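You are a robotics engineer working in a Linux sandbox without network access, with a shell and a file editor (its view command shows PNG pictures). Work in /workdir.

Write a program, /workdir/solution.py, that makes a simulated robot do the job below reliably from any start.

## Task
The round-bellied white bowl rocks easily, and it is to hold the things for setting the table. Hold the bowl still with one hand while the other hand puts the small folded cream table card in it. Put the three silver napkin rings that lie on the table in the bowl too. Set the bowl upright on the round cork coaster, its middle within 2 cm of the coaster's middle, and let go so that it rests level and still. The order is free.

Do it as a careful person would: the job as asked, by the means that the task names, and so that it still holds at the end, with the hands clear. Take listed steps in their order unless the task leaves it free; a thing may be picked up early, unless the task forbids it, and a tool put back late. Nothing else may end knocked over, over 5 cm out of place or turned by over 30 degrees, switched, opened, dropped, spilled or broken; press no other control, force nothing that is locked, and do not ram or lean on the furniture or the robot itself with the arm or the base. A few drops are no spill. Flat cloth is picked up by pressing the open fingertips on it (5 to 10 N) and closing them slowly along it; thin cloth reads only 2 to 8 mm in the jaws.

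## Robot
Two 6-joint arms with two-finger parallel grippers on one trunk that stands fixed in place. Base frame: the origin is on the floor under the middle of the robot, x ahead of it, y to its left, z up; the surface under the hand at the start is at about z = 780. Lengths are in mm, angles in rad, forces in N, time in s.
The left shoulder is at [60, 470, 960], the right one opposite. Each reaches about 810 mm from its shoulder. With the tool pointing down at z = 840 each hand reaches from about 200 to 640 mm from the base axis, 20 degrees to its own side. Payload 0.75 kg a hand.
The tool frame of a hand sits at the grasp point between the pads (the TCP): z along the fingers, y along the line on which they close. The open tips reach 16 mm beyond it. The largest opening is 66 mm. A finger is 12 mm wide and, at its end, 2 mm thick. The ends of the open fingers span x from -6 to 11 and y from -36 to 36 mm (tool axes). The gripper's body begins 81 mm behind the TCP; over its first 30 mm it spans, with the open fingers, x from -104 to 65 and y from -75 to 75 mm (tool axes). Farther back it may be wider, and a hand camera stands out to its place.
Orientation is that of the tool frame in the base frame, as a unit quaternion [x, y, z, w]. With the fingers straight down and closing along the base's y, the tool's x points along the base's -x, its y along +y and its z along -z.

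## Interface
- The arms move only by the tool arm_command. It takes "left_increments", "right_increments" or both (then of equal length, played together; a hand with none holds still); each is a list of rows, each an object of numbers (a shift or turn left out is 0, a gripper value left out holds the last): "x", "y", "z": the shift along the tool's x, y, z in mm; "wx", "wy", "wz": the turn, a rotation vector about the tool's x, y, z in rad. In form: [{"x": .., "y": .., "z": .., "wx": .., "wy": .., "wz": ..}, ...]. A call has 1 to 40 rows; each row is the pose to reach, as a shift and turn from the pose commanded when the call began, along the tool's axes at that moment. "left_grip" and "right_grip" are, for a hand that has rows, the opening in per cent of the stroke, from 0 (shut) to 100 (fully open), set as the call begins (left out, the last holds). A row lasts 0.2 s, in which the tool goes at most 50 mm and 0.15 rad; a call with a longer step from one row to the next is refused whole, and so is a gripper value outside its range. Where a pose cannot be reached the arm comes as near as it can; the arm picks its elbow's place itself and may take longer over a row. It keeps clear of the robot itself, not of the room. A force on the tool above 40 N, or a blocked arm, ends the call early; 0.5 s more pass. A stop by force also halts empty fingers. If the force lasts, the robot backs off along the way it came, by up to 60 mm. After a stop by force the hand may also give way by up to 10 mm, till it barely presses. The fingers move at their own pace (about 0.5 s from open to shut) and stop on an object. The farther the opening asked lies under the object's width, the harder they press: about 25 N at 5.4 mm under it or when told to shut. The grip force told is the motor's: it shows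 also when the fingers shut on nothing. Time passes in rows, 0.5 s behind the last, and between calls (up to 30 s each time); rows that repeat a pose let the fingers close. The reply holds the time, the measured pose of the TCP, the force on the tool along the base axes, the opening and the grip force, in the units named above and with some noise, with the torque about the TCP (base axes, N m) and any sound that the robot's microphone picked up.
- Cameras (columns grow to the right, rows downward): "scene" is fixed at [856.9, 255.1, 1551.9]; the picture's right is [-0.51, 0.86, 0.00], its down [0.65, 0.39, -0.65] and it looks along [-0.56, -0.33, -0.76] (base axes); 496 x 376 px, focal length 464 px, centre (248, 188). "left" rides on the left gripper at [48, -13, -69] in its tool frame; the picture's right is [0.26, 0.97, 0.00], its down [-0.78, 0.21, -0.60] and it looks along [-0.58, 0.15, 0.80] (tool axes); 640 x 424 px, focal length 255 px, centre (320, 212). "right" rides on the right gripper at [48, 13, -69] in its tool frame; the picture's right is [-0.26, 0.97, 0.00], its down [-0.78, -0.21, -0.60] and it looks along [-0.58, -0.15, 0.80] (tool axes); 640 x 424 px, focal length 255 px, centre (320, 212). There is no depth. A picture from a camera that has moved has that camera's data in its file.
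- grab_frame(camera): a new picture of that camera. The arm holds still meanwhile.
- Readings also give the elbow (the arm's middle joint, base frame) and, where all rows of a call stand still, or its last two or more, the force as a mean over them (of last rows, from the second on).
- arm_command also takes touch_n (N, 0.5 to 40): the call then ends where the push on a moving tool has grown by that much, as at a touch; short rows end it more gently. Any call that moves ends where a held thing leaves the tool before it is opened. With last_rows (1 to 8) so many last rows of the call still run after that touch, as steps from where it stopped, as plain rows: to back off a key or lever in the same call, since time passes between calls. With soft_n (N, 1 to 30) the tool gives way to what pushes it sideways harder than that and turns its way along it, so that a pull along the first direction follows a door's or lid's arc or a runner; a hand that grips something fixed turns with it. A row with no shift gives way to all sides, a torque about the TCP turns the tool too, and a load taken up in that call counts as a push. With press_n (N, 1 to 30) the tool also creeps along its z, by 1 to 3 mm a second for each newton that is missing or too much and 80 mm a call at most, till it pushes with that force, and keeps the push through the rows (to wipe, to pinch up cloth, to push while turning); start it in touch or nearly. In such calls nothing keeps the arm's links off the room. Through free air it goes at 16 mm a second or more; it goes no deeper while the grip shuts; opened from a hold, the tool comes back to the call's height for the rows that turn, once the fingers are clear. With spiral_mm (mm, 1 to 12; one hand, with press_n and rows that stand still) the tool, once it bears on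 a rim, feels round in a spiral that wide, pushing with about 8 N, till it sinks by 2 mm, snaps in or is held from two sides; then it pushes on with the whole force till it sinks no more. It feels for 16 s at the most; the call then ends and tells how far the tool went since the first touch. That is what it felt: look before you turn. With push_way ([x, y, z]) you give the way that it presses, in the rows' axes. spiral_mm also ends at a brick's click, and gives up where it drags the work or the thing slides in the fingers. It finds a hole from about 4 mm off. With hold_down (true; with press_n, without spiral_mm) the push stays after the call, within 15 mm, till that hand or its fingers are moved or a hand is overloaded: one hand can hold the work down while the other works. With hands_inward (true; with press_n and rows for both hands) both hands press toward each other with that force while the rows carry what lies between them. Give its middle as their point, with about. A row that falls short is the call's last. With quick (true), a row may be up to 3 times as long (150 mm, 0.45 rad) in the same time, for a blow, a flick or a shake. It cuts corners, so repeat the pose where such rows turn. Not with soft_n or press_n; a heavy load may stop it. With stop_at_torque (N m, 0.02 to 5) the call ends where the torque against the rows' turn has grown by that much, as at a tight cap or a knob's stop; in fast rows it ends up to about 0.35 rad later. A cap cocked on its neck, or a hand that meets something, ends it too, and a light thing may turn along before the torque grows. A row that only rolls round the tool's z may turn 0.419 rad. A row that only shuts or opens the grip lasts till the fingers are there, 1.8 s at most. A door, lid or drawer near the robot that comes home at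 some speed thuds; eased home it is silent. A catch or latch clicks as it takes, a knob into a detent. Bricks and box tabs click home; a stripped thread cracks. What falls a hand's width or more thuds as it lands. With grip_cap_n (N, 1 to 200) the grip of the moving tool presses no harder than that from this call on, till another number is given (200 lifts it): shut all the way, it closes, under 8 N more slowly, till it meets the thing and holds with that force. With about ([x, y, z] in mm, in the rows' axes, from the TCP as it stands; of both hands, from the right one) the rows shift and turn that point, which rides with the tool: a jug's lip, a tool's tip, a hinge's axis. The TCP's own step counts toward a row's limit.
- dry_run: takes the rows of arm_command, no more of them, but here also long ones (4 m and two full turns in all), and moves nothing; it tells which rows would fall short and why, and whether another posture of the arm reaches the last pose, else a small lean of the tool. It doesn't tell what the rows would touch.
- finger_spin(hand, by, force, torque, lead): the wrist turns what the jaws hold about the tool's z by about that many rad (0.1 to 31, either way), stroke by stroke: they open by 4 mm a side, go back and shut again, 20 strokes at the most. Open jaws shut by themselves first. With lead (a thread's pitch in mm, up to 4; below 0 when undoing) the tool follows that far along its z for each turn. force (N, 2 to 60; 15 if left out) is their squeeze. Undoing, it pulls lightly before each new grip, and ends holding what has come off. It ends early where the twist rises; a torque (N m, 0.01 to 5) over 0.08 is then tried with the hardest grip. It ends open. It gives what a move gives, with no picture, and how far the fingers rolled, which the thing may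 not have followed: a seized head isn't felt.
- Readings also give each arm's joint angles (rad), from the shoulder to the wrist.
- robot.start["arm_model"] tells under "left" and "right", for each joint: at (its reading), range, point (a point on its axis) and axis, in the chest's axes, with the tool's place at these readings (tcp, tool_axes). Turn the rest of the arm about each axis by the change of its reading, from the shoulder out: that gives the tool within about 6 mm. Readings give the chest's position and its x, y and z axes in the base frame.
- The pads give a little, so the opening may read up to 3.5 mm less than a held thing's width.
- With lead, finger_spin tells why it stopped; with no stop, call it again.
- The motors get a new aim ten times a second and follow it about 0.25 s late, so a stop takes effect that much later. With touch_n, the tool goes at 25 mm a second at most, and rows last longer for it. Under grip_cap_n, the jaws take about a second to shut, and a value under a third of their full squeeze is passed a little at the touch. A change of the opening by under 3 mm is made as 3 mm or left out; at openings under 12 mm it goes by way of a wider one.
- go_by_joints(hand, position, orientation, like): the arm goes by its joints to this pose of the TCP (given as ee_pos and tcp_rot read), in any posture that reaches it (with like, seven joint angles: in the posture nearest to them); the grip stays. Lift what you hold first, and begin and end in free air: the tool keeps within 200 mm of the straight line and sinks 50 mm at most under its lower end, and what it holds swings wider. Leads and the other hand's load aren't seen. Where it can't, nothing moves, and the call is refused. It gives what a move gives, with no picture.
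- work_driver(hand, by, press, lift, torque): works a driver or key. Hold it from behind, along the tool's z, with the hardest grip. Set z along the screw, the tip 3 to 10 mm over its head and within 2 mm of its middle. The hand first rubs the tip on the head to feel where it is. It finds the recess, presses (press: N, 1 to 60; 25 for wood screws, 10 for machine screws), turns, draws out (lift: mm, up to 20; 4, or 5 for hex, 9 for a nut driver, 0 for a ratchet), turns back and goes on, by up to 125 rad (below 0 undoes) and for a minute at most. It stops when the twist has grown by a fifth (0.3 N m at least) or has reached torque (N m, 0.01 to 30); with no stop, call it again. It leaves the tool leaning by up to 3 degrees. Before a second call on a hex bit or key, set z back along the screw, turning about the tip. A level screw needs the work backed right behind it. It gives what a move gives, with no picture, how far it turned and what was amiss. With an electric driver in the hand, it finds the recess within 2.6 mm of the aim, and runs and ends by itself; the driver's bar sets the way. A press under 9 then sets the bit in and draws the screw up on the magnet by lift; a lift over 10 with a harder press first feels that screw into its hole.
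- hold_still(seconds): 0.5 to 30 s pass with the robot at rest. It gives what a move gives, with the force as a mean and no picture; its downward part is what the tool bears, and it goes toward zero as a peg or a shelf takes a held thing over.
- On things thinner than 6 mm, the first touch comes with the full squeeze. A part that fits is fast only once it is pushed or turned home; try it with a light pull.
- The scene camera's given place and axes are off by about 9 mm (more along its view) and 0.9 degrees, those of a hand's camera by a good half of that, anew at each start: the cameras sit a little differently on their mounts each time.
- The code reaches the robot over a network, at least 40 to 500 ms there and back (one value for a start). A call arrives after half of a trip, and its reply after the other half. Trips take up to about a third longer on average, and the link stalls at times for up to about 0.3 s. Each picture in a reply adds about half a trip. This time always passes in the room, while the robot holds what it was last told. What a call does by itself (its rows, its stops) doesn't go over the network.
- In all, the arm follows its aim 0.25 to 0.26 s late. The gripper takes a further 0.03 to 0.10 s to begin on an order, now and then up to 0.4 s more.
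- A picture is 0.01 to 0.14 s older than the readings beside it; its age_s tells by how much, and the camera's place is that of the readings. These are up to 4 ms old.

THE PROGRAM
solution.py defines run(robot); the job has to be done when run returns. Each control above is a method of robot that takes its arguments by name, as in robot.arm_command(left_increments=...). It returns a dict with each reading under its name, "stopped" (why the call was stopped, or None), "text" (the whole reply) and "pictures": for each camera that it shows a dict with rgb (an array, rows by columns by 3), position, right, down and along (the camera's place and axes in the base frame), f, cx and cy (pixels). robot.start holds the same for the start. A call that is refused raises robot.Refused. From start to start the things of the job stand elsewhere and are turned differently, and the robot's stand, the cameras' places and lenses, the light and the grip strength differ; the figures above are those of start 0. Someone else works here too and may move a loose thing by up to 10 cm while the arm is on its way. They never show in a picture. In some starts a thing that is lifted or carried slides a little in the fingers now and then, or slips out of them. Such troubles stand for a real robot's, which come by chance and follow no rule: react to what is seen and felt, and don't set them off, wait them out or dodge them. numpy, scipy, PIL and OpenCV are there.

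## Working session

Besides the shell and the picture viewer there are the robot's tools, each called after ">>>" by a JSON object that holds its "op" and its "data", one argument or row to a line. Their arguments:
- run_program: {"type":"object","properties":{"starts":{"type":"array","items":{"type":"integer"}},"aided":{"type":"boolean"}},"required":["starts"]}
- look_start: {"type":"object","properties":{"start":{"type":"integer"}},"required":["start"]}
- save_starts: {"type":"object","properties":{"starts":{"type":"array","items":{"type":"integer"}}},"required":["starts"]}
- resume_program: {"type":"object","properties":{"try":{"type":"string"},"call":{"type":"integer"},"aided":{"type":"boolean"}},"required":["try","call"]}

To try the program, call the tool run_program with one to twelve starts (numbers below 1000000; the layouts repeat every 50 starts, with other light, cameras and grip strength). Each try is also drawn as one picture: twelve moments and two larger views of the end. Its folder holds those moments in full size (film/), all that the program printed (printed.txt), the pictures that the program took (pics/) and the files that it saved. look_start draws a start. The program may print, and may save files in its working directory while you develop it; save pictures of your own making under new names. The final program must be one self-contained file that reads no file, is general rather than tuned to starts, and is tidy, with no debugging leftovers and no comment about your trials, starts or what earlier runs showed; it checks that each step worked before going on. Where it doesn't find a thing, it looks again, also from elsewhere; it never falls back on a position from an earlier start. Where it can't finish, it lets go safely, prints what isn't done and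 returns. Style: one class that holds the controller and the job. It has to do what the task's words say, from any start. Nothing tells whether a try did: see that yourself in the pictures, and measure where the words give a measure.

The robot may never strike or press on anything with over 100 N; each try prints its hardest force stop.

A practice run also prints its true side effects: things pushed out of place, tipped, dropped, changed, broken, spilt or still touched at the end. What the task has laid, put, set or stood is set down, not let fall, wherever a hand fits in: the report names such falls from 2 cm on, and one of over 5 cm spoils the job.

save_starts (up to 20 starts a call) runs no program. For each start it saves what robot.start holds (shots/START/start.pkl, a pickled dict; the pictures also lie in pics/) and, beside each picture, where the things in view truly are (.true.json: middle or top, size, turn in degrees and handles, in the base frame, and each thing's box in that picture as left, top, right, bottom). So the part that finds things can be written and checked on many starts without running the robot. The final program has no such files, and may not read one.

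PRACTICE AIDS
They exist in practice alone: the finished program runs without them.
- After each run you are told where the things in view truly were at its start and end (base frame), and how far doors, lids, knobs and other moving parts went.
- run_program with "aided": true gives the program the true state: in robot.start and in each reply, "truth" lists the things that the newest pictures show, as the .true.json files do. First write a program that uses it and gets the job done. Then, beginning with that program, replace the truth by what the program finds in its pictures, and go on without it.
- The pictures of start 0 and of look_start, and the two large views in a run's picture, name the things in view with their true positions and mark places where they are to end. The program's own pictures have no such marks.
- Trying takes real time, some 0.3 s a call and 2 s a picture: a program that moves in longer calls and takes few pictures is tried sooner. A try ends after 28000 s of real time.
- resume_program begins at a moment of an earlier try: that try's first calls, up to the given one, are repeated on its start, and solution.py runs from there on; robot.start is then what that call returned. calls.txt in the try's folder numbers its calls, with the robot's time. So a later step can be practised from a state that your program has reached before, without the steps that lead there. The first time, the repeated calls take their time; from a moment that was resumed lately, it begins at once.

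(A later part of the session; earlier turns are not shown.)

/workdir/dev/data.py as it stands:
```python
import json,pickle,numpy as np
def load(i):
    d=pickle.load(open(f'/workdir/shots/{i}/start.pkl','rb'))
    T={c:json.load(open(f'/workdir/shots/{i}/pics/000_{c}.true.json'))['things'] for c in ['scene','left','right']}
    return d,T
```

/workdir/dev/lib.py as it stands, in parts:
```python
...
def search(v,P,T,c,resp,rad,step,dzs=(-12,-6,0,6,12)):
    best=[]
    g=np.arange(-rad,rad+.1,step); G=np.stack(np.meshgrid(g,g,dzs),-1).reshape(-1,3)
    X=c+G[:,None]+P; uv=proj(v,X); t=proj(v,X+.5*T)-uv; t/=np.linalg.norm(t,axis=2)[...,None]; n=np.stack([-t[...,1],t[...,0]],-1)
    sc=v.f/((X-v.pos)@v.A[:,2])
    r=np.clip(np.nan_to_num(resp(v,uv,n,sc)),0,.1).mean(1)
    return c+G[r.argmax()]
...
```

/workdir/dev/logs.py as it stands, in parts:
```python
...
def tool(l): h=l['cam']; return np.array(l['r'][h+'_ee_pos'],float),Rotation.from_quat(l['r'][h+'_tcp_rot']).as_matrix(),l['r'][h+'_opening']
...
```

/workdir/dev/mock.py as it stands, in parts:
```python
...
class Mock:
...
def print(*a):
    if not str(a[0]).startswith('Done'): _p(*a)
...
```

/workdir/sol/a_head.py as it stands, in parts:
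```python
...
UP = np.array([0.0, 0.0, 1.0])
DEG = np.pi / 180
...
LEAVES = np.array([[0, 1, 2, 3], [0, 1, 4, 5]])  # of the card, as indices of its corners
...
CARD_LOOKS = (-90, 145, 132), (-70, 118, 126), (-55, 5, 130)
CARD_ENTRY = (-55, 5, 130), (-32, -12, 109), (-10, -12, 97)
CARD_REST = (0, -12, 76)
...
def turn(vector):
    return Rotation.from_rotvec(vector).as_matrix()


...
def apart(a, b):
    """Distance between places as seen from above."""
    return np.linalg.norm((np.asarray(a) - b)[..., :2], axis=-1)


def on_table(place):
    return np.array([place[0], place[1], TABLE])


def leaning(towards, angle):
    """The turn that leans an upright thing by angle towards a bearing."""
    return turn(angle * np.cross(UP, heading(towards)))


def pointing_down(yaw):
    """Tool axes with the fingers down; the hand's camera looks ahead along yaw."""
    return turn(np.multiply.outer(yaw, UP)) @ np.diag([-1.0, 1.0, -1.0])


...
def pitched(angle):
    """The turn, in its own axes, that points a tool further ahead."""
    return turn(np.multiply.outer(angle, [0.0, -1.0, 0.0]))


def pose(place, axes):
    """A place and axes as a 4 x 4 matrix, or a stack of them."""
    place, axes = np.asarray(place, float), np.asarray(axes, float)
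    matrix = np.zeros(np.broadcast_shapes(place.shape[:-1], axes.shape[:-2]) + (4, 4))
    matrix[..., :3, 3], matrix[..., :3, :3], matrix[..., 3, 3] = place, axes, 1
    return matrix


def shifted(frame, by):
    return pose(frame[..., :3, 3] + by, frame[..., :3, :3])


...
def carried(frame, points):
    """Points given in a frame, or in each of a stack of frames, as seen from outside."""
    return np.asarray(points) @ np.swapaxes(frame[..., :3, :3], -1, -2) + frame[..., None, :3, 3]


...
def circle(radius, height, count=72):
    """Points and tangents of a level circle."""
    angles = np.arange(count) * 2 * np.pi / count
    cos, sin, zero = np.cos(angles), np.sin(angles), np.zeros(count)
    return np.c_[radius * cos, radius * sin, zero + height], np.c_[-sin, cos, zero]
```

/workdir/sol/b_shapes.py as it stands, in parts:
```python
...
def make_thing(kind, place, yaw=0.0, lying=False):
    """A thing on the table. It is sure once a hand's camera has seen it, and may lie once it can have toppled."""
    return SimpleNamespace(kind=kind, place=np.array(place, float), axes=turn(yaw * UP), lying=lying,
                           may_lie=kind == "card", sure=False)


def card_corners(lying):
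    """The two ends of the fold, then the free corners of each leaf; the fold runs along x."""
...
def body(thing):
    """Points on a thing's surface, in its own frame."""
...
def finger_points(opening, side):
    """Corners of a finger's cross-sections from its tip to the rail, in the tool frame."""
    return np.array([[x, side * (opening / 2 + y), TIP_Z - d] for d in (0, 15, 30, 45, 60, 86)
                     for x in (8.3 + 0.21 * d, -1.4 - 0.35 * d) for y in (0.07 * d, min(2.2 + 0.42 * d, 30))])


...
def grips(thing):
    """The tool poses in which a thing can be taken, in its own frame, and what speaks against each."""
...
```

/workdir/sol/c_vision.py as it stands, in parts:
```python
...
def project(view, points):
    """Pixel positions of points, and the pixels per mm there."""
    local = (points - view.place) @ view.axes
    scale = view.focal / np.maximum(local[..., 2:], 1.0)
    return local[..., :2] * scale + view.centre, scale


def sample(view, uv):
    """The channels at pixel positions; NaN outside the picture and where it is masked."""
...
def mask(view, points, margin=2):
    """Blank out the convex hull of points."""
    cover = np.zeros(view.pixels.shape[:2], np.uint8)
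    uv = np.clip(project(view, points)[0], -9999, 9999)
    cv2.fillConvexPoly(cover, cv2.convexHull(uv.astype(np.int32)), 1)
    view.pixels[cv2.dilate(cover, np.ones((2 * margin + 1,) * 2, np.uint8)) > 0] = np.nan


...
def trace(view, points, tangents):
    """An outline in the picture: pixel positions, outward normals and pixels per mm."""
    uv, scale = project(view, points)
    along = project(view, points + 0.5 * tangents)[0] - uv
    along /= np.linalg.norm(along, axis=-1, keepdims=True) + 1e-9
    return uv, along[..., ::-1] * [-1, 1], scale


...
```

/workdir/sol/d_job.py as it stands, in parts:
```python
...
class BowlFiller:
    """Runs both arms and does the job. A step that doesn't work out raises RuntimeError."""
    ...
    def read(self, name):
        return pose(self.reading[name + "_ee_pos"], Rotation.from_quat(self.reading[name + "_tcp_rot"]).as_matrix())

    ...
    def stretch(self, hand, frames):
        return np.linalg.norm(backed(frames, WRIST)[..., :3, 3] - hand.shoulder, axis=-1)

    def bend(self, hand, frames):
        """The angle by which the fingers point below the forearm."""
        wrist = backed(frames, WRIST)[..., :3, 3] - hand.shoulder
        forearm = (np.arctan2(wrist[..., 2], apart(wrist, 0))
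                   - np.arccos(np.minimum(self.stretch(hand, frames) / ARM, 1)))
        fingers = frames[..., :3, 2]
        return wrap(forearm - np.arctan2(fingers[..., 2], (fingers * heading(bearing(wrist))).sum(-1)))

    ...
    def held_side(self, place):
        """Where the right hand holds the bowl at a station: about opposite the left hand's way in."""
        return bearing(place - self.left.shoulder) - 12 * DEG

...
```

>>> {"op": "run_program", "data": {
  "starts": [152,153,154,155,156,161,163,120],
  "aided": true
}}

```text
start 152: the program ran to its end; ended at 252 s after 167 calls; force stops 0; side effects: table card was let fall 2 cm into its place; picture: runs/050_start152/film.png
truly, at the start (base frame, mm): cereal bowl middle [427.0, -31.0, 814.0], turned -30.0 degrees; table card middle [281.0, 140.0, 808.0], turned 15.0 degrees; bowl top [427.0, -31.0, 788.0], turned -30.0 degrees; napkin ring middle [413.0, 209.0, 794.0], turned -51.0 degrees; napkin ring middle [305.0, 357.0, 794.0], turned 121.0 degrees; napkin ring middle [520.0, 177.0, 794.0], turned 33.0 degrees; coaster top [512.0, -292.0, 786.0], turned 55.0 degrees; coaster middle [512.0, -292.0, 783.0], turned 55.0 degrees; glue-stained coverless book middle [741.0, -60.0, 860.0], turned 0.0 degrees; thin coverless book middle [743.0, -89.0, 865.0], turned 0.0 degrees; tall coverless book middle [743.0, -28.0, 864.0], turned 0.0 degrees; short pale coverless book middle [743.0, 1.0, 854.0], turned 0.0 degrees; dark carved bookend middle [739.0, 174.0, 878.0], turned -180.0 degrees; short tan coverless book middle [742.0, 34.0, 853.0], turned 0.0 degrees; medium white pumpkin middle [645.0, 465.0, 833.0], turned -172.0 degrees
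truly, at the end (base frame, mm): cereal bowl middle [349.0, -17.0, 814.0], turned -36.0 degrees; table card middle [362.0, 28.0, 859.0], turned -42.0 degrees; napkin ring middle [380.0, -32.0, 820.0], turned -50.0 degrees; napkin ring middle [337.0, -15.0, 802.0], turned 177.0 degrees; napkin ring middle [357.0, 11.0, 817.0], turned -52.0 degrees; coaster top [512.0, -292.0, 786.0], turned 55.0 degrees; coaster middle [512.0, -292.0, 783.0], turned 55.0 degrees; green candle lighter middle [675.0, -627.0, 790.0], turned 0.0 degrees
truly, parts that move: lighter gas slider slides from 0 (shut) to 12 (open) mm: 0 at the start, 0 to 0 on the way, 0 at the end; lighter trigger slides from 0 (shut) to 9 (open) mm: -0 at the start, -0 to -0 on the way, -0 at the end
c101 Mishap: the card is not where it was.
drop f0.82 -> [362.  28. 859.] r47 y-42 t60
c154 Mishap: the card slipped out of the left hand.
END [362.  28. 859.] r47 y-42 t60
c167 Mishap: end.

start 153: the program ran to its end; ended at 368 s after 206 calls; force stops 0; side effects: tent card was dropped, not set down; table card was let fall 7 cm into its place; picture: runs/050_start153/film.png
truly, at the start (base frame, mm): cereal bowl middle [486.0, -186.0, 814.0], turned -152.0 degrees; table card middle [459.0, 96.0, 808.0], turned -175.0 degrees; bowl top [486.0, -186.0, 788.0], turned -152.0 degrees; napkin ring middle [468.0, -9.0, 794.0], turned -174.0 degrees; napkin ring middle [414.0, 189.0, 794.0], turned -52.0 degrees; napkin ring middle [556.0, 191.0, 794.0], turned -167.0 degrees; coaster top [481.0, -371.0, 786.0], turned 84.0 degrees; coaster middle [481.0, -371.0, 783.0], turned 84.0 degrees
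truly, at the end (base frame, mm): cereal bowl middle [366.0, -14.0, 814.0], turned -145.0 degrees; table card middle [416.0, 81.0, 791.0], turned 180.0 degrees; bowl top [366.0, -14.0, 788.0], turned -145.0 degrees; napkin ring middle [378.0, 19.0, 820.0], turned -143.0 degrees; napkin ring middle [355.0, -20.0, 802.0], turned 8.0 degrees; napkin ring middle [399.0, -27.0, 822.0], turned -115.0 degrees; coaster top [481.0, -371.0, 786.0], turned 84.0 degrees; coaster middle [481.0, -371.0, 783.0], turned 84.0 degrees; medium white pumpkin middle [645.0, 365.0, 833.0], turned -172.0 degrees; shed antler middle [591.0, 662.0, 861.0], turned 84.0 degrees
truly, parts that move: lighter gas slider slides from 0 (shut) to 12 (open) mm: 0 at the start, 0 to 0 on the way, 0 at the end
c54 Mishap: the ring is not where it was.
c155 Mishap: the card slipped out of the left hand.
c169 Mishap: no hand can get at the card.
c175 Mishap: no hand can get at the card.
c181 Mishap: no hand can get at the card.
c187 Mishap: no hand can get at the card.
c193 Mishap: no hand can get at the card.
c199 Mishap: no hand can get at the card.
c205 Mishap: no hand can get at the card.
c206 Not done: a card is not in the bowl; the bowl was not seen on the middle of the coaster.

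start 154: the program ran to its end; ended at 176 s after 122 calls; force stops 0; side effects: none; picture: runs/050_start154/film.png
truly, at the start (base frame, mm): cereal bowl middle [496.0, -108.0, 814.0], turned -152.0 degrees; table card middle [329.0, 149.0, 808.0], turned 178.0 degrees; bowl top [496.0, -108.0, 788.0], turned -152.0 degrees; napkin ring middle [616.0, 60.0, 794.0], turned 172.0 degrees; napkin ring middle [343.0, 271.0, 794.0], turned 176.0 degrees; napkin ring middle [431.0, 256.0, 794.0], turned -145.0 degrees; coaster top [572.0, -281.0, 786.0], turned -171.0 degrees; coaster middle [572.0, -281.0, 783.0], turned -171.0 degrees
truly, at the end (base frame, mm): cereal bowl middle [365.0, -20.0, 814.0], turned -146.0 degrees; table card middle [375.0, 26.0, 868.0], turned 117.0 degrees; bowl top [365.0, -20.0, 788.0], turned -146.0 degrees; napkin ring middle [384.0, 11.0, 824.0], turned 95.0 degrees; napkin ring middle [395.0, -37.0, 820.0], turned 179.0 degrees; napkin ring middle [353.0, -20.0, 802.0], turned -92.0 degrees; coaster top [572.0, -281.0, 786.0], turned -171.0 degrees; coaster middle [572.0, -281.0, 783.0], turned -171.0 degrees; medium white pumpkin middle [695.0, 415.0, 833.0], turned -172.0 degrees
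drop f0.83 -> [371.  21. 871.] r41 y120 t56
c109 Mishap: the card slipped out of the left hand.
END [375.  26. 868.] r47 y117 t69
c122 Mishap: end.

start 155: the program ran to its end; ended at 259 s after 166 calls; force stops 0; side effects: none; picture: runs/050_start155/film.png
truly, at the start (base frame, mm): cereal bowl middle [398.0, -122.0, 814.0], turned 60.0 degrees; table card middle [412.0, 41.0, 808.0], turned -14.0 degrees; bowl top [398.0, -122.0, 788.0], turned 60.0 degrees; napkin ring middle [574.0, -20.0, 794.0], turned 152.0 degrees; napkin ring middle [314.0, 179.0, 794.0], turned -140.0 degrees; napkin ring middle [555.0, 272.0, 794.0], turned 162.0 degrees; coaster top [410.0, -423.0, 786.0], turned 91.0 degrees
truly, at the end (base frame, mm): cereal bowl middle [361.0, -16.0, 814.0], turned 58.0 degrees; table card middle [368.0, 27.0, 864.0], turned -50.0 degrees; bowl top [361.0, -16.0, 788.0], turned 58.0 degrees; napkin ring middle [392.0, -33.0, 827.0], turned -109.0 degrees; napkin ring middle [352.0, -24.0, 802.0], turned -83.0 degrees; napkin ring middle [380.0, 12.0, 819.0], turned 68.0 degrees; coaster top [410.0, -423.0, 786.0], turned 91.0 degrees; coaster middle [410.0, -423.0, 783.0], turned 91.0 degrees; medium white pumpkin middle [695.0, 415.0, 833.0], turned -172.0 degrees
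c35 Mishap: the bowl is not where it was.
drop f0.82 -> [369.  20. 869.] r37 y-48 t71
c153 Mishap: the card slipped out of the left hand.
END [368.  27. 864.] r44 y-50 t72
c166 Mishap: end.

start 156: the program ran to its end; ended at 301 s after 191 calls; force stops 0; side effects: bowl is still touched; picture: runs/050_start156/film.png
truly, at the start (base frame, mm): cereal bowl middle [347.0, -179.0, 814.0], turned 60.0 degrees; table card middle [398.0, 19.0, 808.0], turned -178.0 degrees; bowl top [347.0, -179.0, 788.0], turned 60.0 degrees; napkin ring middle [523.0, -107.0, 794.0], turned -57.0 degrees; napkin ring middle [332.0, 155.0, 794.0], turned 97.0 degrees; napkin ring middle [406.0, 209.0, 794.0], turned 99.0 degrees; coaster top [295.0, -368.0, 786.0], turned -62.0 degrees; coaster middle [295.0, -368.0, 783.0], turned -62.0 degrees; dark carved bookend middle [739.0, 74.0, 878.0], turned -180.0 degrees; short tan coverless book middle [742.0, -66.0, 853.0], turned 0.0 degrees
truly, at the end (base frame, mm): cereal bowl middle [271.0, -364.0, 955.0], turned 34.0 degrees; table card middle [256.0, -359.0, 979.0], turned 100.0 degrees; bowl top [273.0, -371.0, 930.0], turned 34.0 degrees; napkin ring middle [288.0, -335.0, 949.0], turned -30.0 degrees; napkin ring middle [253.0, -368.0, 951.0], turned 147.0 degrees; napkin ring middle [299.0, -383.0, 963.0], turned 102.0 degrees; coaster top [295.0, -368.0, 786.0], turned -62.0 degrees; coaster middle [295.0, -368.0, 783.0], turned -62.0 degrees
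c123 Mishap: the card slipped out of the left hand.
END [ 256. -359.  979.] r16 y100 t88
c191 Mishap: end.

start 161: the program ran to its end; ended at 405 s after 212 calls; force stops 2, the hardest at 40 N; side effects: none; picture: runs/050_start161/film.png
truly, at the start (base frame, mm): cereal bowl middle [412.0, -107.0, 814.0], turned -13.0 degrees; table card middle [300.0, 64.0, 808.0], turned -144.0 degrees; bowl top [412.0, -107.0, 788.0], turned -13.0 degrees; napkin ring middle [563.0, 4.0, 794.0], turned -35.0 degrees; napkin ring middle [291.0, 236.0, 794.0], turned 160.0 degrees; napkin ring middle [458.0, 212.0, 794.0], turned 45.0 degrees; coaster top [503.0, -388.0, 786.0], turned -97.0 degrees; coaster middle [503.0, -388.0, 783.0], turned -97.0 degrees; thin coverless book middle [743.0, -139.0, 865.0], turned 0.0 degrees; glue-stained coverless book middle [741.0, -110.0, 860.0], turned 0.0 degrees; tall coverless book middle [743.0, -78.0, 864.0], turned 0.0 degrees; dark carved bookend middle [739.0, 124.0, 878.0], turned -180.0 degrees
truly, at the end (base frame, mm): cereal bowl middle [386.0, -25.0, 814.0], turned -36.0 degrees; table card middle [394.0, 11.0, 853.0], turned -70.0 degrees; napkin ring middle [403.0, 7.0, 821.0], turned -50.0 degrees; napkin ring middle [418.0, -41.0, 821.0], turned -175.0 degrees; napkin ring middle [374.0, -28.0, 802.0], turned 95.0 degrees; coaster top [503.0, -388.0, 786.0], turned -97.0 degrees; coaster middle [503.0, -388.0, 783.0], turned -97.0 degrees
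truly, parts that move: lighter gas slider slides from 0 (shut) to 12 (open) mm: 0 at the start, 0 to 0 on the way, 0 at the end
c113 Mishap: the left hand stopped: stopped in row 4 (left hand): the force on the tool passed its limit at 40 N (the readings are from after the stop); the commanded pose is now the measured one.
c154 Mishap: the left hand stopped: stopped in row 4 (left hand): the force on the tool passed its limit at 40 N (the readings are from after the stop); the commanded pose is now the measured one.
drop f0.75 -> [394.  11. 853.] r37 y-70 t96
c199 Mishap: the card slipped out of the left hand.
END [394.  11. 853.] r37 y-70 t96
c212 Mishap: end.

start 163: the program ran to its end; ended at 266 s after 175 calls; force stops 0; side effects: table card was let fall 4 cm into its place; picture: runs/050_start163/film.png
truly, at the start (base frame, mm): cereal bowl middle [460.0, -106.0, 814.0], turned 32.0 degrees; table card middle [259.0, 84.0, 808.0], turned 79.0 degrees; bowl top [460.0, -106.0, 788.0], turned 32.0 degrees; napkin ring middle [340.0, 47.0, 794.0], turned 112.0 degrees; napkin ring middle [387.0, 157.0, 794.0], turned -59.0 degrees; napkin ring middle [486.0, 156.0, 794.0], turned -101.0 degrees; coaster top [440.0, -339.0, 786.0], turned 51.0 degrees; coaster middle [440.0, -339.0, 783.0], turned 51.0 degrees; thin coverless book middle [743.0, -139.0, 865.0], turned 0.0 degrees; glue-stained coverless book middle [741.0, -110.0, 860.0], turned 0.0 degrees; brown carved bookend middle [746.0, -273.0, 878.0], turned 0.0 degrees; tall coverless book middle [743.0, -78.0, 864.0], turned 0.0 degrees; short pale coverless book middle [743.0, -49.0, 854.0], turned 0.0 degrees; short tan coverless book middle [742.0, -16.0, 853.0],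 turned 0.0 degrees
truly, at the end (base frame, mm): cereal bowl middle [368.0, -17.0, 814.0], turned 89.0 degrees; table card middle [377.0, 27.0, 857.0], turned 141.0 degrees; bowl top [368.0, -17.0, 788.0], turned 89.0 degrees; napkin ring middle [356.0, -17.0, 802.0], turned -176.0 degrees; napkin ring middle [373.0, 11.0, 816.0], turned -76.0 degrees; napkin ring middle [399.0, -32.0, 820.0], turned -94.0 degrees; coaster top [440.0, -339.0, 786.0], turned 51.0 degrees; coaster middle [440.0, -339.0, 783.0], turned 51.0 degrees; lighter gas slider middle [589.0, -671.0, 802.0], slid to 0.0 (shut 0.0, open 12.0)
truly, parts that move: lighter gas slider slides from 0 (shut) to 12 (open) mm: 0 at the start, 0 to 0 on the way, 0 at the end
c32 Mishap: the bowl is not where it was.
c80 Mishap: the ring slipped out of the left hand.
c113 Mishap: the ring slipped out of the left hand.
drop f0.84 -> [377.  27. 858.] r45 y141 t60
c162 Mishap: the card slipped out of the left hand.
END [377.  27. 857.] r45 y141 t60
c175 Mishap: end.

start 120: the program ran to its end; ended at 337 s after 218 calls; force stops 0; side effects: none; picture: runs/050_start120/film.png
truly, at the start (base frame, mm): cereal bowl middle [357.0, -97.0, 814.0], turned 62.0 degrees; table card middle [293.0, 89.0, 808.0], turned 108.0 degrees; bowl top [357.0, -97.0, 788.0], turned 62.0 degrees; napkin ring middle [430.0, 87.0, 794.0], turned -95.0 degrees; napkin ring middle [313.0, 308.0, 794.0], turned -101.0 degrees; napkin ring middle [422.0, 228.0, 794.0], turned 100.0 degrees; coaster top [443.0, -344.0, 786.0], turned 155.0 degrees; medium white pumpkin middle [645.0, 415.0, 833.0], turned -172.0 degrees; coaster middle [443.0, -344.0, 783.0], turned 155.0 degrees; dark carved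 bookend middle [739.0, 124.0, 878.0], turned -180.0 degrees
truly, at the end (base frame, mm): cereal bowl middle [373.0, -30.0, 814.0], turned 38.0 degrees; table card middle [384.0, 0.0, 851.0], turned 108.0 degrees; bowl top [373.0, -30.0, 788.0], turned 38.0 degrees; napkin ring middle [397.0, -6.0, 819.0], turned -121.0 degrees; napkin ring middle [402.0, -57.0, 825.0], turned -118.0 degrees; napkin ring middle [362.0, -35.0, 802.0], turned 147.0 degrees; coaster top [443.0, -344.0, 786.0], turned 155.0 degrees; coaster middle [443.0, -344.0, 783.0], turned 155.0 degrees; lighter gas slider middle [589.0, -671.0, 802.0], slid to 0.0 (shut 0.0, open 12.0)
truly, parts that move: lighter gas slider slides from 0 (shut) to 12 (open) mm: 0 at the start, 0 to 0 on the way, 0 at the end
c27 Mishap: the bowl slid in the right hand.
c39 Mishap: the ring is not where it was.
c129 Mishap: the card slipped out of the left hand.
c157 Mishap: the card slipped out of the left hand.
c176 Mishap: the card slipped out of the left hand.
drop f0.82 -> [384.   0. 851.] r32 y107 t98
c205 Mishap: the card slipped out of the left hand.
END [384.   0. 851.] r32 y108 t97
c218 Mishap: end.
```

```bash
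cd /workdir; grep -n -B14 "PRINT Mishap: the left hand stopped" runs/050_start161/trace.txt | cut -c1-140; sed -n '/c15[0-9]/,/c175/p' runs/050_start153/trace.txt | cut -c1-130 | grep -v cmd | tail -22
```

```text
143- 172.1 c101       cmd l 23 [344. 109. 934.] o 46.0 F [-15.  14.  -4.]
144- 177.6 c102       cmd l 3 [338.  98. 906.] o 46.0 F [ 5. -2.  6.]
145- 179.0 c103     seek #34 card 35 q0.77 s1.00 [303.  70. 780.] d [ 6. -2. -0.] tilt [ 0. -1.] 0.1s
146- 179.0 c104       cmd l 5 [332.  91. 854.] o 46.0 F [-0.  1.  6.]
147- 181.5 c105     seek #35 card 15 q0.66 s1.00 [305.  70. 780.] d [-1. -1.  0.] tilt [ 0. -0.] 0.0s
148- 181.5 c106       cmd l 5 [322.  81. 823.] o 46.0 F [ 4. -2.  6.]
149- 184.0 c107       cmd l 5 [320.  82. 820.] o 21.4 F [-4.  6.  3.]
150- 187.5 c107 lift left
151- 187.5 c108       cmd l 5 [316.  85. 841.] o 21.4 F [ -2.   2. -10.]
152- 189.4 c109       cmd l 5 [315.  87. 918.] o 21.4 F [-1.  2. -9.]
153- 191.2 c110       cmd l 21 [482. 139. 933.] o 21.4 F [-32.  12.  -1.]
154- 196.3 c111       cmd l 2 [496. 132. 922.] o 21.4 F [-34.  14.  -0.]
155- 197.5 c112     seek #36 bowl 40 q0.98 s0.64 [394. -27. 783.] d [1. 2. 3.] tilt [1. 1.] 0.1s
156- 197.5 c113       cmd l 4 [482. 111. 901.] o 21.4 F [-25.  10.  -2.] stopped in row 4 (left hand): the force on the tool passed its limi
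157: 199.8 c113 PRINT Mishap: the left hand stopped: stopped in row 4 (left hand): the force on the tool passed its limit at 40 N (the readi
--
205- 262.4 c142       cmd l 3 [340. 105. 908.] o 46.0 F [ 4. -3.  7.]
206- 263.9 c143     seek #44 card 35 q0.75 s1.00 [303.  71. 778.] d [ 3. -2. -2.] tilt [ 1. -1.] 0.1s
207- 263.9 c144       cmd l 5 [330.  94. 852.] o 46.0 F [-1.  2.  5.]
208- 266.4 c145     seek #45 card 15 q0.63 s1.00 [305.  73. 781.] d [ 0. -0.  1.] tilt [0. 0.] 0.0s
209- 266.4 c146       cmd l 5 [323.  84. 823.] o 46.0 F [ 5. -2.  6.]
210- 268.8 c147       cmd l 2 [320.  86. 819.] o 46.0 F [ 6. -4.  4.]
211- 270.1 c148       cmd l 5 [318.  85. 819.] o 23.7 F [ 7. -6.  3.]
212- 273.7 c148 lift left
213- 273.7 c149       cmd l 5 [315.  89. 840.] o 23.5 F [ -2.   2. -10.]
214- 275.8 c150       cmd l 5 [314.  92. 914.] o 23.5 F [ -3.   2. -10.]
215- 277.6 c151       cmd l 21 [482. 141. 934.] o 23.5 F [-33.  11.  -1.]
216- 282.7 c152       cmd l 2 [498. 132. 924.] o 23.5 F [-34.  14.  -1.]
217- 283.9 c153     seek #46 bowl 40 q0.98 s0.65 [392. -24. 782.] d [0. 3. 2.] tilt [0. 1.] 0.1s
218- 283.9 c154       cmd l 4 [478. 106. 902.] o 23.5 F [-27.  11.  -1.] stopped in row 4 (left hand): the force on the tool passed its limi
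219: 286.3 c154 PRINT Mishap: the left hand stopped: stopped in row 4 (left hand): the force on the tool passed its limit at 40 N (the readi
 262.1 c164 track_down card[361.  46.]
 262.1 c164 look_round bowl[367. -15.]
 264.5 c166     seek #48 bowl 135 q0.99 s0.93 [366. -15. 780.] d [-0. -0.  0.] tilt [ 0. -0.] 1.0s
 264.5 c166     seek #48 card 45 q0.31 s1.00 [385.  67. 779.] d [24. 21. -1.] tilt [-0. -1.] 0.1s
 264.5 c166      shows_card False
 264.5 c166      card_on_rim None
 264.5 c166 find card[361.  46.]
 264.5 c166 look_round card[361.  46.]
 271.8 c169     seek #49 card 135 q0.52 s0.58 [396.  68. 780.] d [35. 22.  0.] tilt [1. 0.] 0.5s
 271.8 c169     seek #49 cardL 135 q0.94 s1.00 [418.  84. 781.] d [57. 38.  1.] tilt [-1.  1.] 0.8s
 271.8 c169 nudge card[415.  80.]
 271.8 c169 PRINT Mishap: no hand can get at the card.
 271.8 c169 free_hands
 271.8 c169 track_down card[415.  80.]
 271.8 c169 look_round bowl[367. -15.]
 279.6 c172     seek #50 bowl 135 q1.00 s0.94 [368. -15. 780.] d [0. 0. 0.] tilt [-0.  0.] 0.9s
 279.6 c172     seek #50 cardL 45 q0.55 s1.00 [417.  79. 776.] d [ 2. -2. -4.] tilt [-2. -2.] 0.2s
 279.6 c172      shows_card False
 279.6 c172      card_on_rim None
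 279.6 c172 find card[426.  71.]
 279.6 c172 look_round card[426.  71.]
 287.1 c175     seek #51 card 135 q0.61 s1.00 [418.  68. 774.] d [-8. -3. -6.] tilt [1. 2.] 0.4s
```

```bash
cd /workdir; sed -n 1,200p dev/mock.py; for d in runs/04[7-9]_* runs/050_*; do awk -v d=$d '/put_card/{f=1} f&&/lift left/{g=1} g&&/seek.*bowl/{printf "%s %s %s | ", $7,$8,$9; n++} g&&/cmd l/{match($0,/F \[[^]]*\]/); s=substr($0,RSTART+3,RLENGTH-4); split(s,a," "); m=sqrt(a[1]^2+a[2]^2+a[3]^2); if(m>M)M=m} g&&/let_go|PRINT/{printf " maxF %.0f %s\n",M,d; f=g=0;M=0}' $d/trace.txt; done | grep "|" | sed 's/runs.//' | cut -c1-100 | head -40
```

```text
import glob,sys,time; sys.path.insert(0,'/workdir/dev')
exec(''.join(open(f).read() for f in sorted(glob.glob('/workdir/sol/[a-d]_*.py'))))
from st import things
from data import load
np.set_printoptions(precision=0,suppress=True,linewidth=200)
class Mock:
    class Refused(Exception): pass
    def __init__(s):
        s.p={'left':pose([268,110,1090],pointing_down(0.)),'right':pose([268,-110,1100],pointing_down(0.))}; s.o={'left':66,'right':66}; s.start=s.rd(); s.calls=0; s.rows=0; s.minroom=(99,''); s.maxs=0; s.minb=(9,'')
    def rd(s):
        r=dict(stopped=None,text='')
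        for h,p in s.p.items(): r[h+'_ee_pos']=p[:3,3]; r[h+'_tcp_rot']=Rotation.from_matrix(p[:3,:3]).as_quat(); r[h+'_opening']=s.o[h]
        return r
    def arm_command(s,**k):
        h='left' if 'left_increments' in k else 'right'; p0=s.p[h]; s.calls+=1; j=s.job; H=getattr(j,h); F=[]
        for r in k[h+'_increments']:
            p=p0@pose([r['x'],r['y'],r['z']],turn([r['wx'],r['wy'],r['wz']])); d=np.linalg.inv(s.p[h])@p
            assert np.linalg.norm(d[:3,3])<50 and np.linalg.norm(turn_of(d[:3,:3]))<.15; s.p[h]=p; s.rows+=1; F.append(p)
        F=np.array(F); s.maxs=max(s.maxs,j.stretch(H,F).max()); s.minb=min(s.minb,(round(float(j.bend(H,F).min()),2),j.op[:8]))
        if h+'_grip' in k: s.o[h]=k[h+'_grip']*.66 if k[h+'_grip'] else {'ring':44,'card':20,'bowl':10}[j.target.kind]
        but=[j.target]+[j.bowl]*(j.op in('put_ring','put_card'))+[j.coaster,j.bowl]*(j.op=='set_on_coaster')
        s.minroom=min(s.minroom,(round(j.room(H,F,s.o[h],but).min()),j.op))
        return s.rd()
shows_ring=shows_card=lambda *a:True
coaster_under=lambda v,b:on_table(b.place)
_p=print
def print(*a):
    if not str(a[0]).startswith('Done'): _p(*a)
class J(BowlFiller):
    target=None; op=''
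    def calibrate(s,h): return True
    def survey(s):
        t=s.t; m=lambda k,p,y=0.:make_thing(k,[*p,780],y)
        s.bowl=m('bowl',t['bowl']); s.coaster=m('coaster',t['coaster']); s.card=m('card',t['card'],t['yaw']); s.loose=[m('ring',r) for r in t['rings']]+[s.card]
        for x in s.obstacles(): x.sure=True
    def sight(s,*a,**k): return True
    def take(s,t):
        s.target=t; h,g,c=s.best_grip(t); s.ops.append(f'{t.kind[0]}{h.name[0].upper()}{c:.0f}'); return super().take(t)
for n in('clear_away','bring_bowl','put_ring','put_card','set_on_coaster','put_aside','inspect'):
    def w(n=n):
        f=getattr(BowlFiller,n)
        def g(s,*a):
            s.op=n
            if n=='put_aside': s.ops[-1]+='>'
            if n=='inspect': s.target=None
            return f(s,*a)
        setattr(J,n,g)
    w()
if __name__=='__main__':
  for i in eval(sys.argv[1]):
    r=Mock(); j=J(r); r.job=j; j.t=things(i); j.ops=[]; t0=time.time(); j.run()
    print(i,j.station[:2],' '.join(j.ops),'|',r.calls,r.minroom[0],r.minroom[1][:8],round(r.maxs),*r.minb)
q1.00 s0.35 [383. | q1.06 s0.44 [381. |  maxF 34 047_start127
q0.99 s0.44 [363. | q1.03 s0.44 [364. |  maxF 30 047_start133
q0.83 s0.58 [359. | q0.89 s0.51 [363. |  maxF 31 047_start134
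q0.95 s0.44 [367. | q0.98 s0.60 [371. |  maxF 28 047_start135
q0.98 s0.39 [372. | q0.98 s0.50 [372. |  maxF 28 047_start136
q0.81 s0.39 [374. | q1.03 s0.50 [377. |  maxF 30 047_start137
q0.83 s0.64 [342. | q0.97 s0.49 [347. |  maxF 30 047_start138
q1.04 s0.51 [338. | q0.98 s0.57 [342. |  maxF 29 047_start139
q0.92 s0.60 [352. | q0.90 s0.61 [358. |  maxF 26 047_start150
q0.94 s0.54 [362. | q1.00 s0.61 [367. |  maxF 29 047_start151
q1.02 s0.65 [360. | q1.00 s0.62 [359. |  maxF 27 048_start125
q0.94 s0.65 [341. | q0.94 s0.49 [345. |  maxF 30 048_start138
q0.96 s0.50 [362. | q0.95 s0.67 [368. |  maxF 28 048_start151
q0.92 s0.57 [357. | q0.97 s0.44 [352. |  maxF 29 049_start152
q1.00 s0.51 [360. | q0.96 s0.60 [364. |  maxF 21 049_start153
q1.03 s0.42 [369. | q0.98 s0.64 [369. |  maxF 32 049_start154
q0.92 s0.54 [357. | q0.99 s0.56 [363. |  maxF 28 049_start155
q0.94 s0.49 [360. | q0.99 s0.44 [362. |  maxF 31 049_start156
q0.76 s0.64 [351. | q0.85 s0.51 [355. |  maxF 29 049_start157
q1.02 s0.49 [368. | q0.96 s0.46 [370. |  maxF 25 049_start158
q0.64 s0.58 [361. | q0.88 s0.50 [363. |  maxF 29 049_start159
q0.91 s0.61 [357. |  maxF 27 049_start160
q0.86 s0.51 [352. | q0.94 s0.44 [353. |  maxF 28 049_start160
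q0.90 s0.61 [363. | q0.96 s0.64 [364. |  maxF 34 049_start161
q0.94 s0.47 [365. | q0.96 s0.57 [368. |  maxF 30 049_start162
q0.90 s0.62 [352. | q0.94 s0.49 [357. |  maxF 29 049_start163
q0.94 s0.42 [370. |  maxF 27 050_start120
q0.87 s0.44 [370. | q0.97 s0.62 [372. |  maxF 28 050_start120
q0.89 s0.51 [350. | q1.00 s0.44 [351. |  maxF 29 050_start152
q1.04 s0.43 [365. | q0.99 s0.62 [371. |  maxF 29 050_start153
q0.99 s0.42 [371. | q1.03 s0.62 [373. |  maxF 31 050_start154
q0.92 s0.53 [357. | q0.96 s0.46 [362. |  maxF 26 050_start155
q0.97 s0.50 [358. | q0.99 s0.43 [358. |  maxF 29 050_start156
q0.22 s0.10 [363. | q0.65 s0.17 [365. | q0.87 s0.39 [363. |  maxF 18 050_start156
q0.98 s0.64 [394. |  maxF 37 050_start161
q0.98 s0.65 [392. |  maxF 37 050_start161
q0.99 s0.67 [393. | q0.94 s0.60 [390. |  maxF 39 050_start161
q0.82 s0.61 [356. | q0.91 s0.49 [359. |  maxF 29 050_start163
```

```bash
cd /workdir; cat > dev/t43.py <<'E'
import sys; sys.path.insert(0,'/workdir/dev')
from mock import *
r=Mock(); j=BowlFiller(r); h=j.left
cam=np.array([[.26,.97,0],[-.78,.21,-.6],[-.58,.15,.8]]).T; cam/=np.linalg.norm(cam,axis=0)
def seen(tool,card,grasp,bowl,op):
    v=SimpleNamespace(place=carried(tool,[[48,-13,-69]])[0],axes=tool[:3,:3]@cam,focal=255,centre=np.array([320,212]),pixels=np.zeros((424,640,4),np.float32))
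    for s in(-1,1): mask(v,carried(tool,finger_points(op,s)))
    for part in card_corners(card.lying)[LEAVES]: mask(v,carried(tool@np.linalg.inv(grasp),part),4)
    return np.isfinite(sample(v,project(v,bowl+circle(75,67)[0])[0]).bright).mean()
def ev(st,look,lying=False,gi=0,de=np.zeros(3)):
    card=make_thing('card',[0,0,0],0,lying); G=grips(card)[0]; grasp=G[gi]
    st=on_table(st); side=j.held_side(st)
    middle=carried(np.linalg.inv(grasp),[body(card)[:,2].max()/2*UP])[0]
    roll=-50*DEG if lying and grasp[1,1]<0 else 50*DEG
    axes=leaning(side+np.pi/2,roll)@pointing_down(side)@pitched(20*DEG)
    F=pose(st+np.array(look)@turn(side*UP).T-axes@middle,axes)
    return j.stretch(h,F),seen(shifted(F,de),card,grasp,st,20 if not lying else 2),j.bend(h,F),roll
if __name__=='__main__':
  for st in (350,-40),(360,-20),(390,-20),(400,0):
    print(st,round(apart([*st,0],h.shoulder)),[round(ev(st,l)[0]) for l in (*CARD_LOOKS,*CARD_ENTRY[1:],CARD_REST)])
  DE=[np.array(d) for d in product((-15,15),(-15,15),(-12,8))]
  for v in 60,80,100,120,145:
    print('v',v,' | '.join(f"u{u} {ev((390,-20),(u,v,130))[0]:.0f} {ev((390,-20),(u,v,130))[1]:.2f} {min(ev((390,-20),(u,v,130),de=d)[1] for d in DE):.2f} L{min(ev((390,-20),(u,v,130),True,g)[1] for g in range(0,40,3)):.2f}" for u in (-170,-150,-130,-110,-90,-70)))
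E
python dev/t43.py
```

```text
(350, -40) 587 [585, 579, 521, 529, 547, 554]
(360, -20) 575 [575, 569, 510, 518, 535, 543]
(390, -20) 591 [588, 582, 525, 533, 551, 558]
(400, 0) 580 [579, 573, 515, 523, 541, 548]
v 60 u-170 473 0.31 0.15 L0.00 | u-150 486 0.21 0.11 L0.00 | u-130 500 0.14 0.14 L0.11 | u-110 515 0.18 0.12 L0.19 | u-90 530 0.21 0.18 L0.17 | u-70 545 0.28 0.25 L0.15
v 80 u-170 487 0.24 0.14 L0.00 | u-150 500 0.28 0.14 L0.00 | u-130 514 0.33 0.15 L0.12 | u-110 528 0.29 0.11 L0.15 | u-90 543 0.42 0.19 L0.19 | u-70 558 0.44 0.22 L0.17
v 100 u-170 502 0.19 0.14 L0.00 | u-150 515 0.21 0.18 L0.00 | u-130 528 0.25 0.17 L0.08 | u-110 542 0.28 0.25 L0.11 | u-90 556 0.46 0.29 L0.14 | u-70 571 0.58 0.32 L0.17
v 120 u-170 517 0.28 0.17 L0.00 | u-150 530 0.31 0.19 L0.01 | u-130 543 0.33 0.24 L0.07 | u-110 556 0.36 0.28 L0.08 | u-90 570 0.39 0.31 L0.10 | u-70 584 0.62 0.40 L0.12
v 145 u-170 537 0.38 0.28 L0.00 | u-150 549 0.40 0.31 L0.00 | u-130 561 0.43 0.33 L0.03 | u-110 574 0.46 0.36 L0.07 | u-90 588 0.49 0.40 L0.08 | u-70 602 0.64 0.47 L0.10
```

```bash
cd /workdir; python - <<'E'
import glob,re,numpy as np
rows=[]
for d in sorted(glob.glob('runs/04[2-9]_*')+glob.glob('runs/050_*')):
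    try: L=open(d+'/trace.txt').read().split('\n')
    except: continue
    op=sub=''
    for l in L:
        m=re.match(r'\s*[\d.]+ c\s*\d+ (\w+)',l)
        if m:
            if m[1] in('put_ring','put_card','set_on_coaster','clear_away','bring_bowl','inspect','track_down','free_hands','nudge'): op=m[1]; sub=''
            else: sub=m[1]
        m=re.search(r'c\s*(\d+)\s+cmd (\w) \d+ \[(.*?)\] o .* F \[(.*?)\]',l)
        if m:
            F=np.array([float(x) for x in re.findall(r'-?\d+',m[4])]); rows.append((np.linalg.norm(F),d[5:],m[1],op,sub,m[2],m[3],F))
rows.sort(key=lambda r:-r[0])
n=0
for r in rows:
    if r[3]=='put_card' and r[4]=='lift': continue
    print(round(r[0]),*r[1:]); n+=1
    if n>22: break
E
```

```text
39 050_start161 155 free_hands set_down l 469. 112. 902. [ 35. -16.  -3.]
38 050_start161 114 free_hands set_down l 471. 120. 905. [ 34. -16.  -5.]
36 047_start138 168 track_down look_round r  589. -245. 1060. [-31. -11. -15.]
36 047_start138 210 track_down look_round r  589. -244. 1060. [-31. -11. -15.]
36 047_start138 336 track_down look_round r  589. -244. 1060. [-31. -11. -15.]
36 047_start138 378 track_down look_round r  590. -246. 1059. [-31. -11. -15.]
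36 048_start138 78 put_ring lift r 523.  -8. 835. [29. 20. -8.]
36 047_start138 252 track_down look_round r  589. -244. 1059. [-31. -11. -14.]
36 047_start138 171 track_down look_round r  604. -238. 1021. [-32. -10. -12.]
36 047_start138 255 track_down look_round r  603. -238. 1020. [-32. -11. -11.]
35 047_start138 213 track_down look_round r  603. -237. 1021. [-31. -12. -12.]
35 047_start138 294 track_down look_round r  589. -245. 1060. [-30. -11. -15.]
34 049_start158 191 set_on_coaster set_down r  406. -391.  834. [ 2. -5. 34.]
34 047_start139 211 free_hands  l 493. 170. 984. [-32.  10.  -5.]
33 047_start133 111 put_ring let_go l 374.   4. 962. [-18.  27.  -8.]
33 047_start127 130 put_card let_go l 437.  44. 943. [-29.  16.  -1.]
33 047_start138 75 put_ring take r 538.  -0. 824. [-28. -17.   5.]
33 049_start158 30 clear_away take r 476. -37. 906. [-22. -24.  -5.]
33 047_start151 80 put_ring lift l 441.  98. 885. [ 27. -18.  -3.]
33 048_start138 75 put_ring take r 534.  -1. 822. [-26. -19.   5.]
32 049_start160 161 free_hands  l 504. 178. 965. [-31.   8.  -4.]
32 049_start159 89 put_ring take l 518.  38. 811. [-25.  20.   2.]
32 049_start159 90 put_ring take l 519.  36. 814. [-25.  20.   1.]
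```

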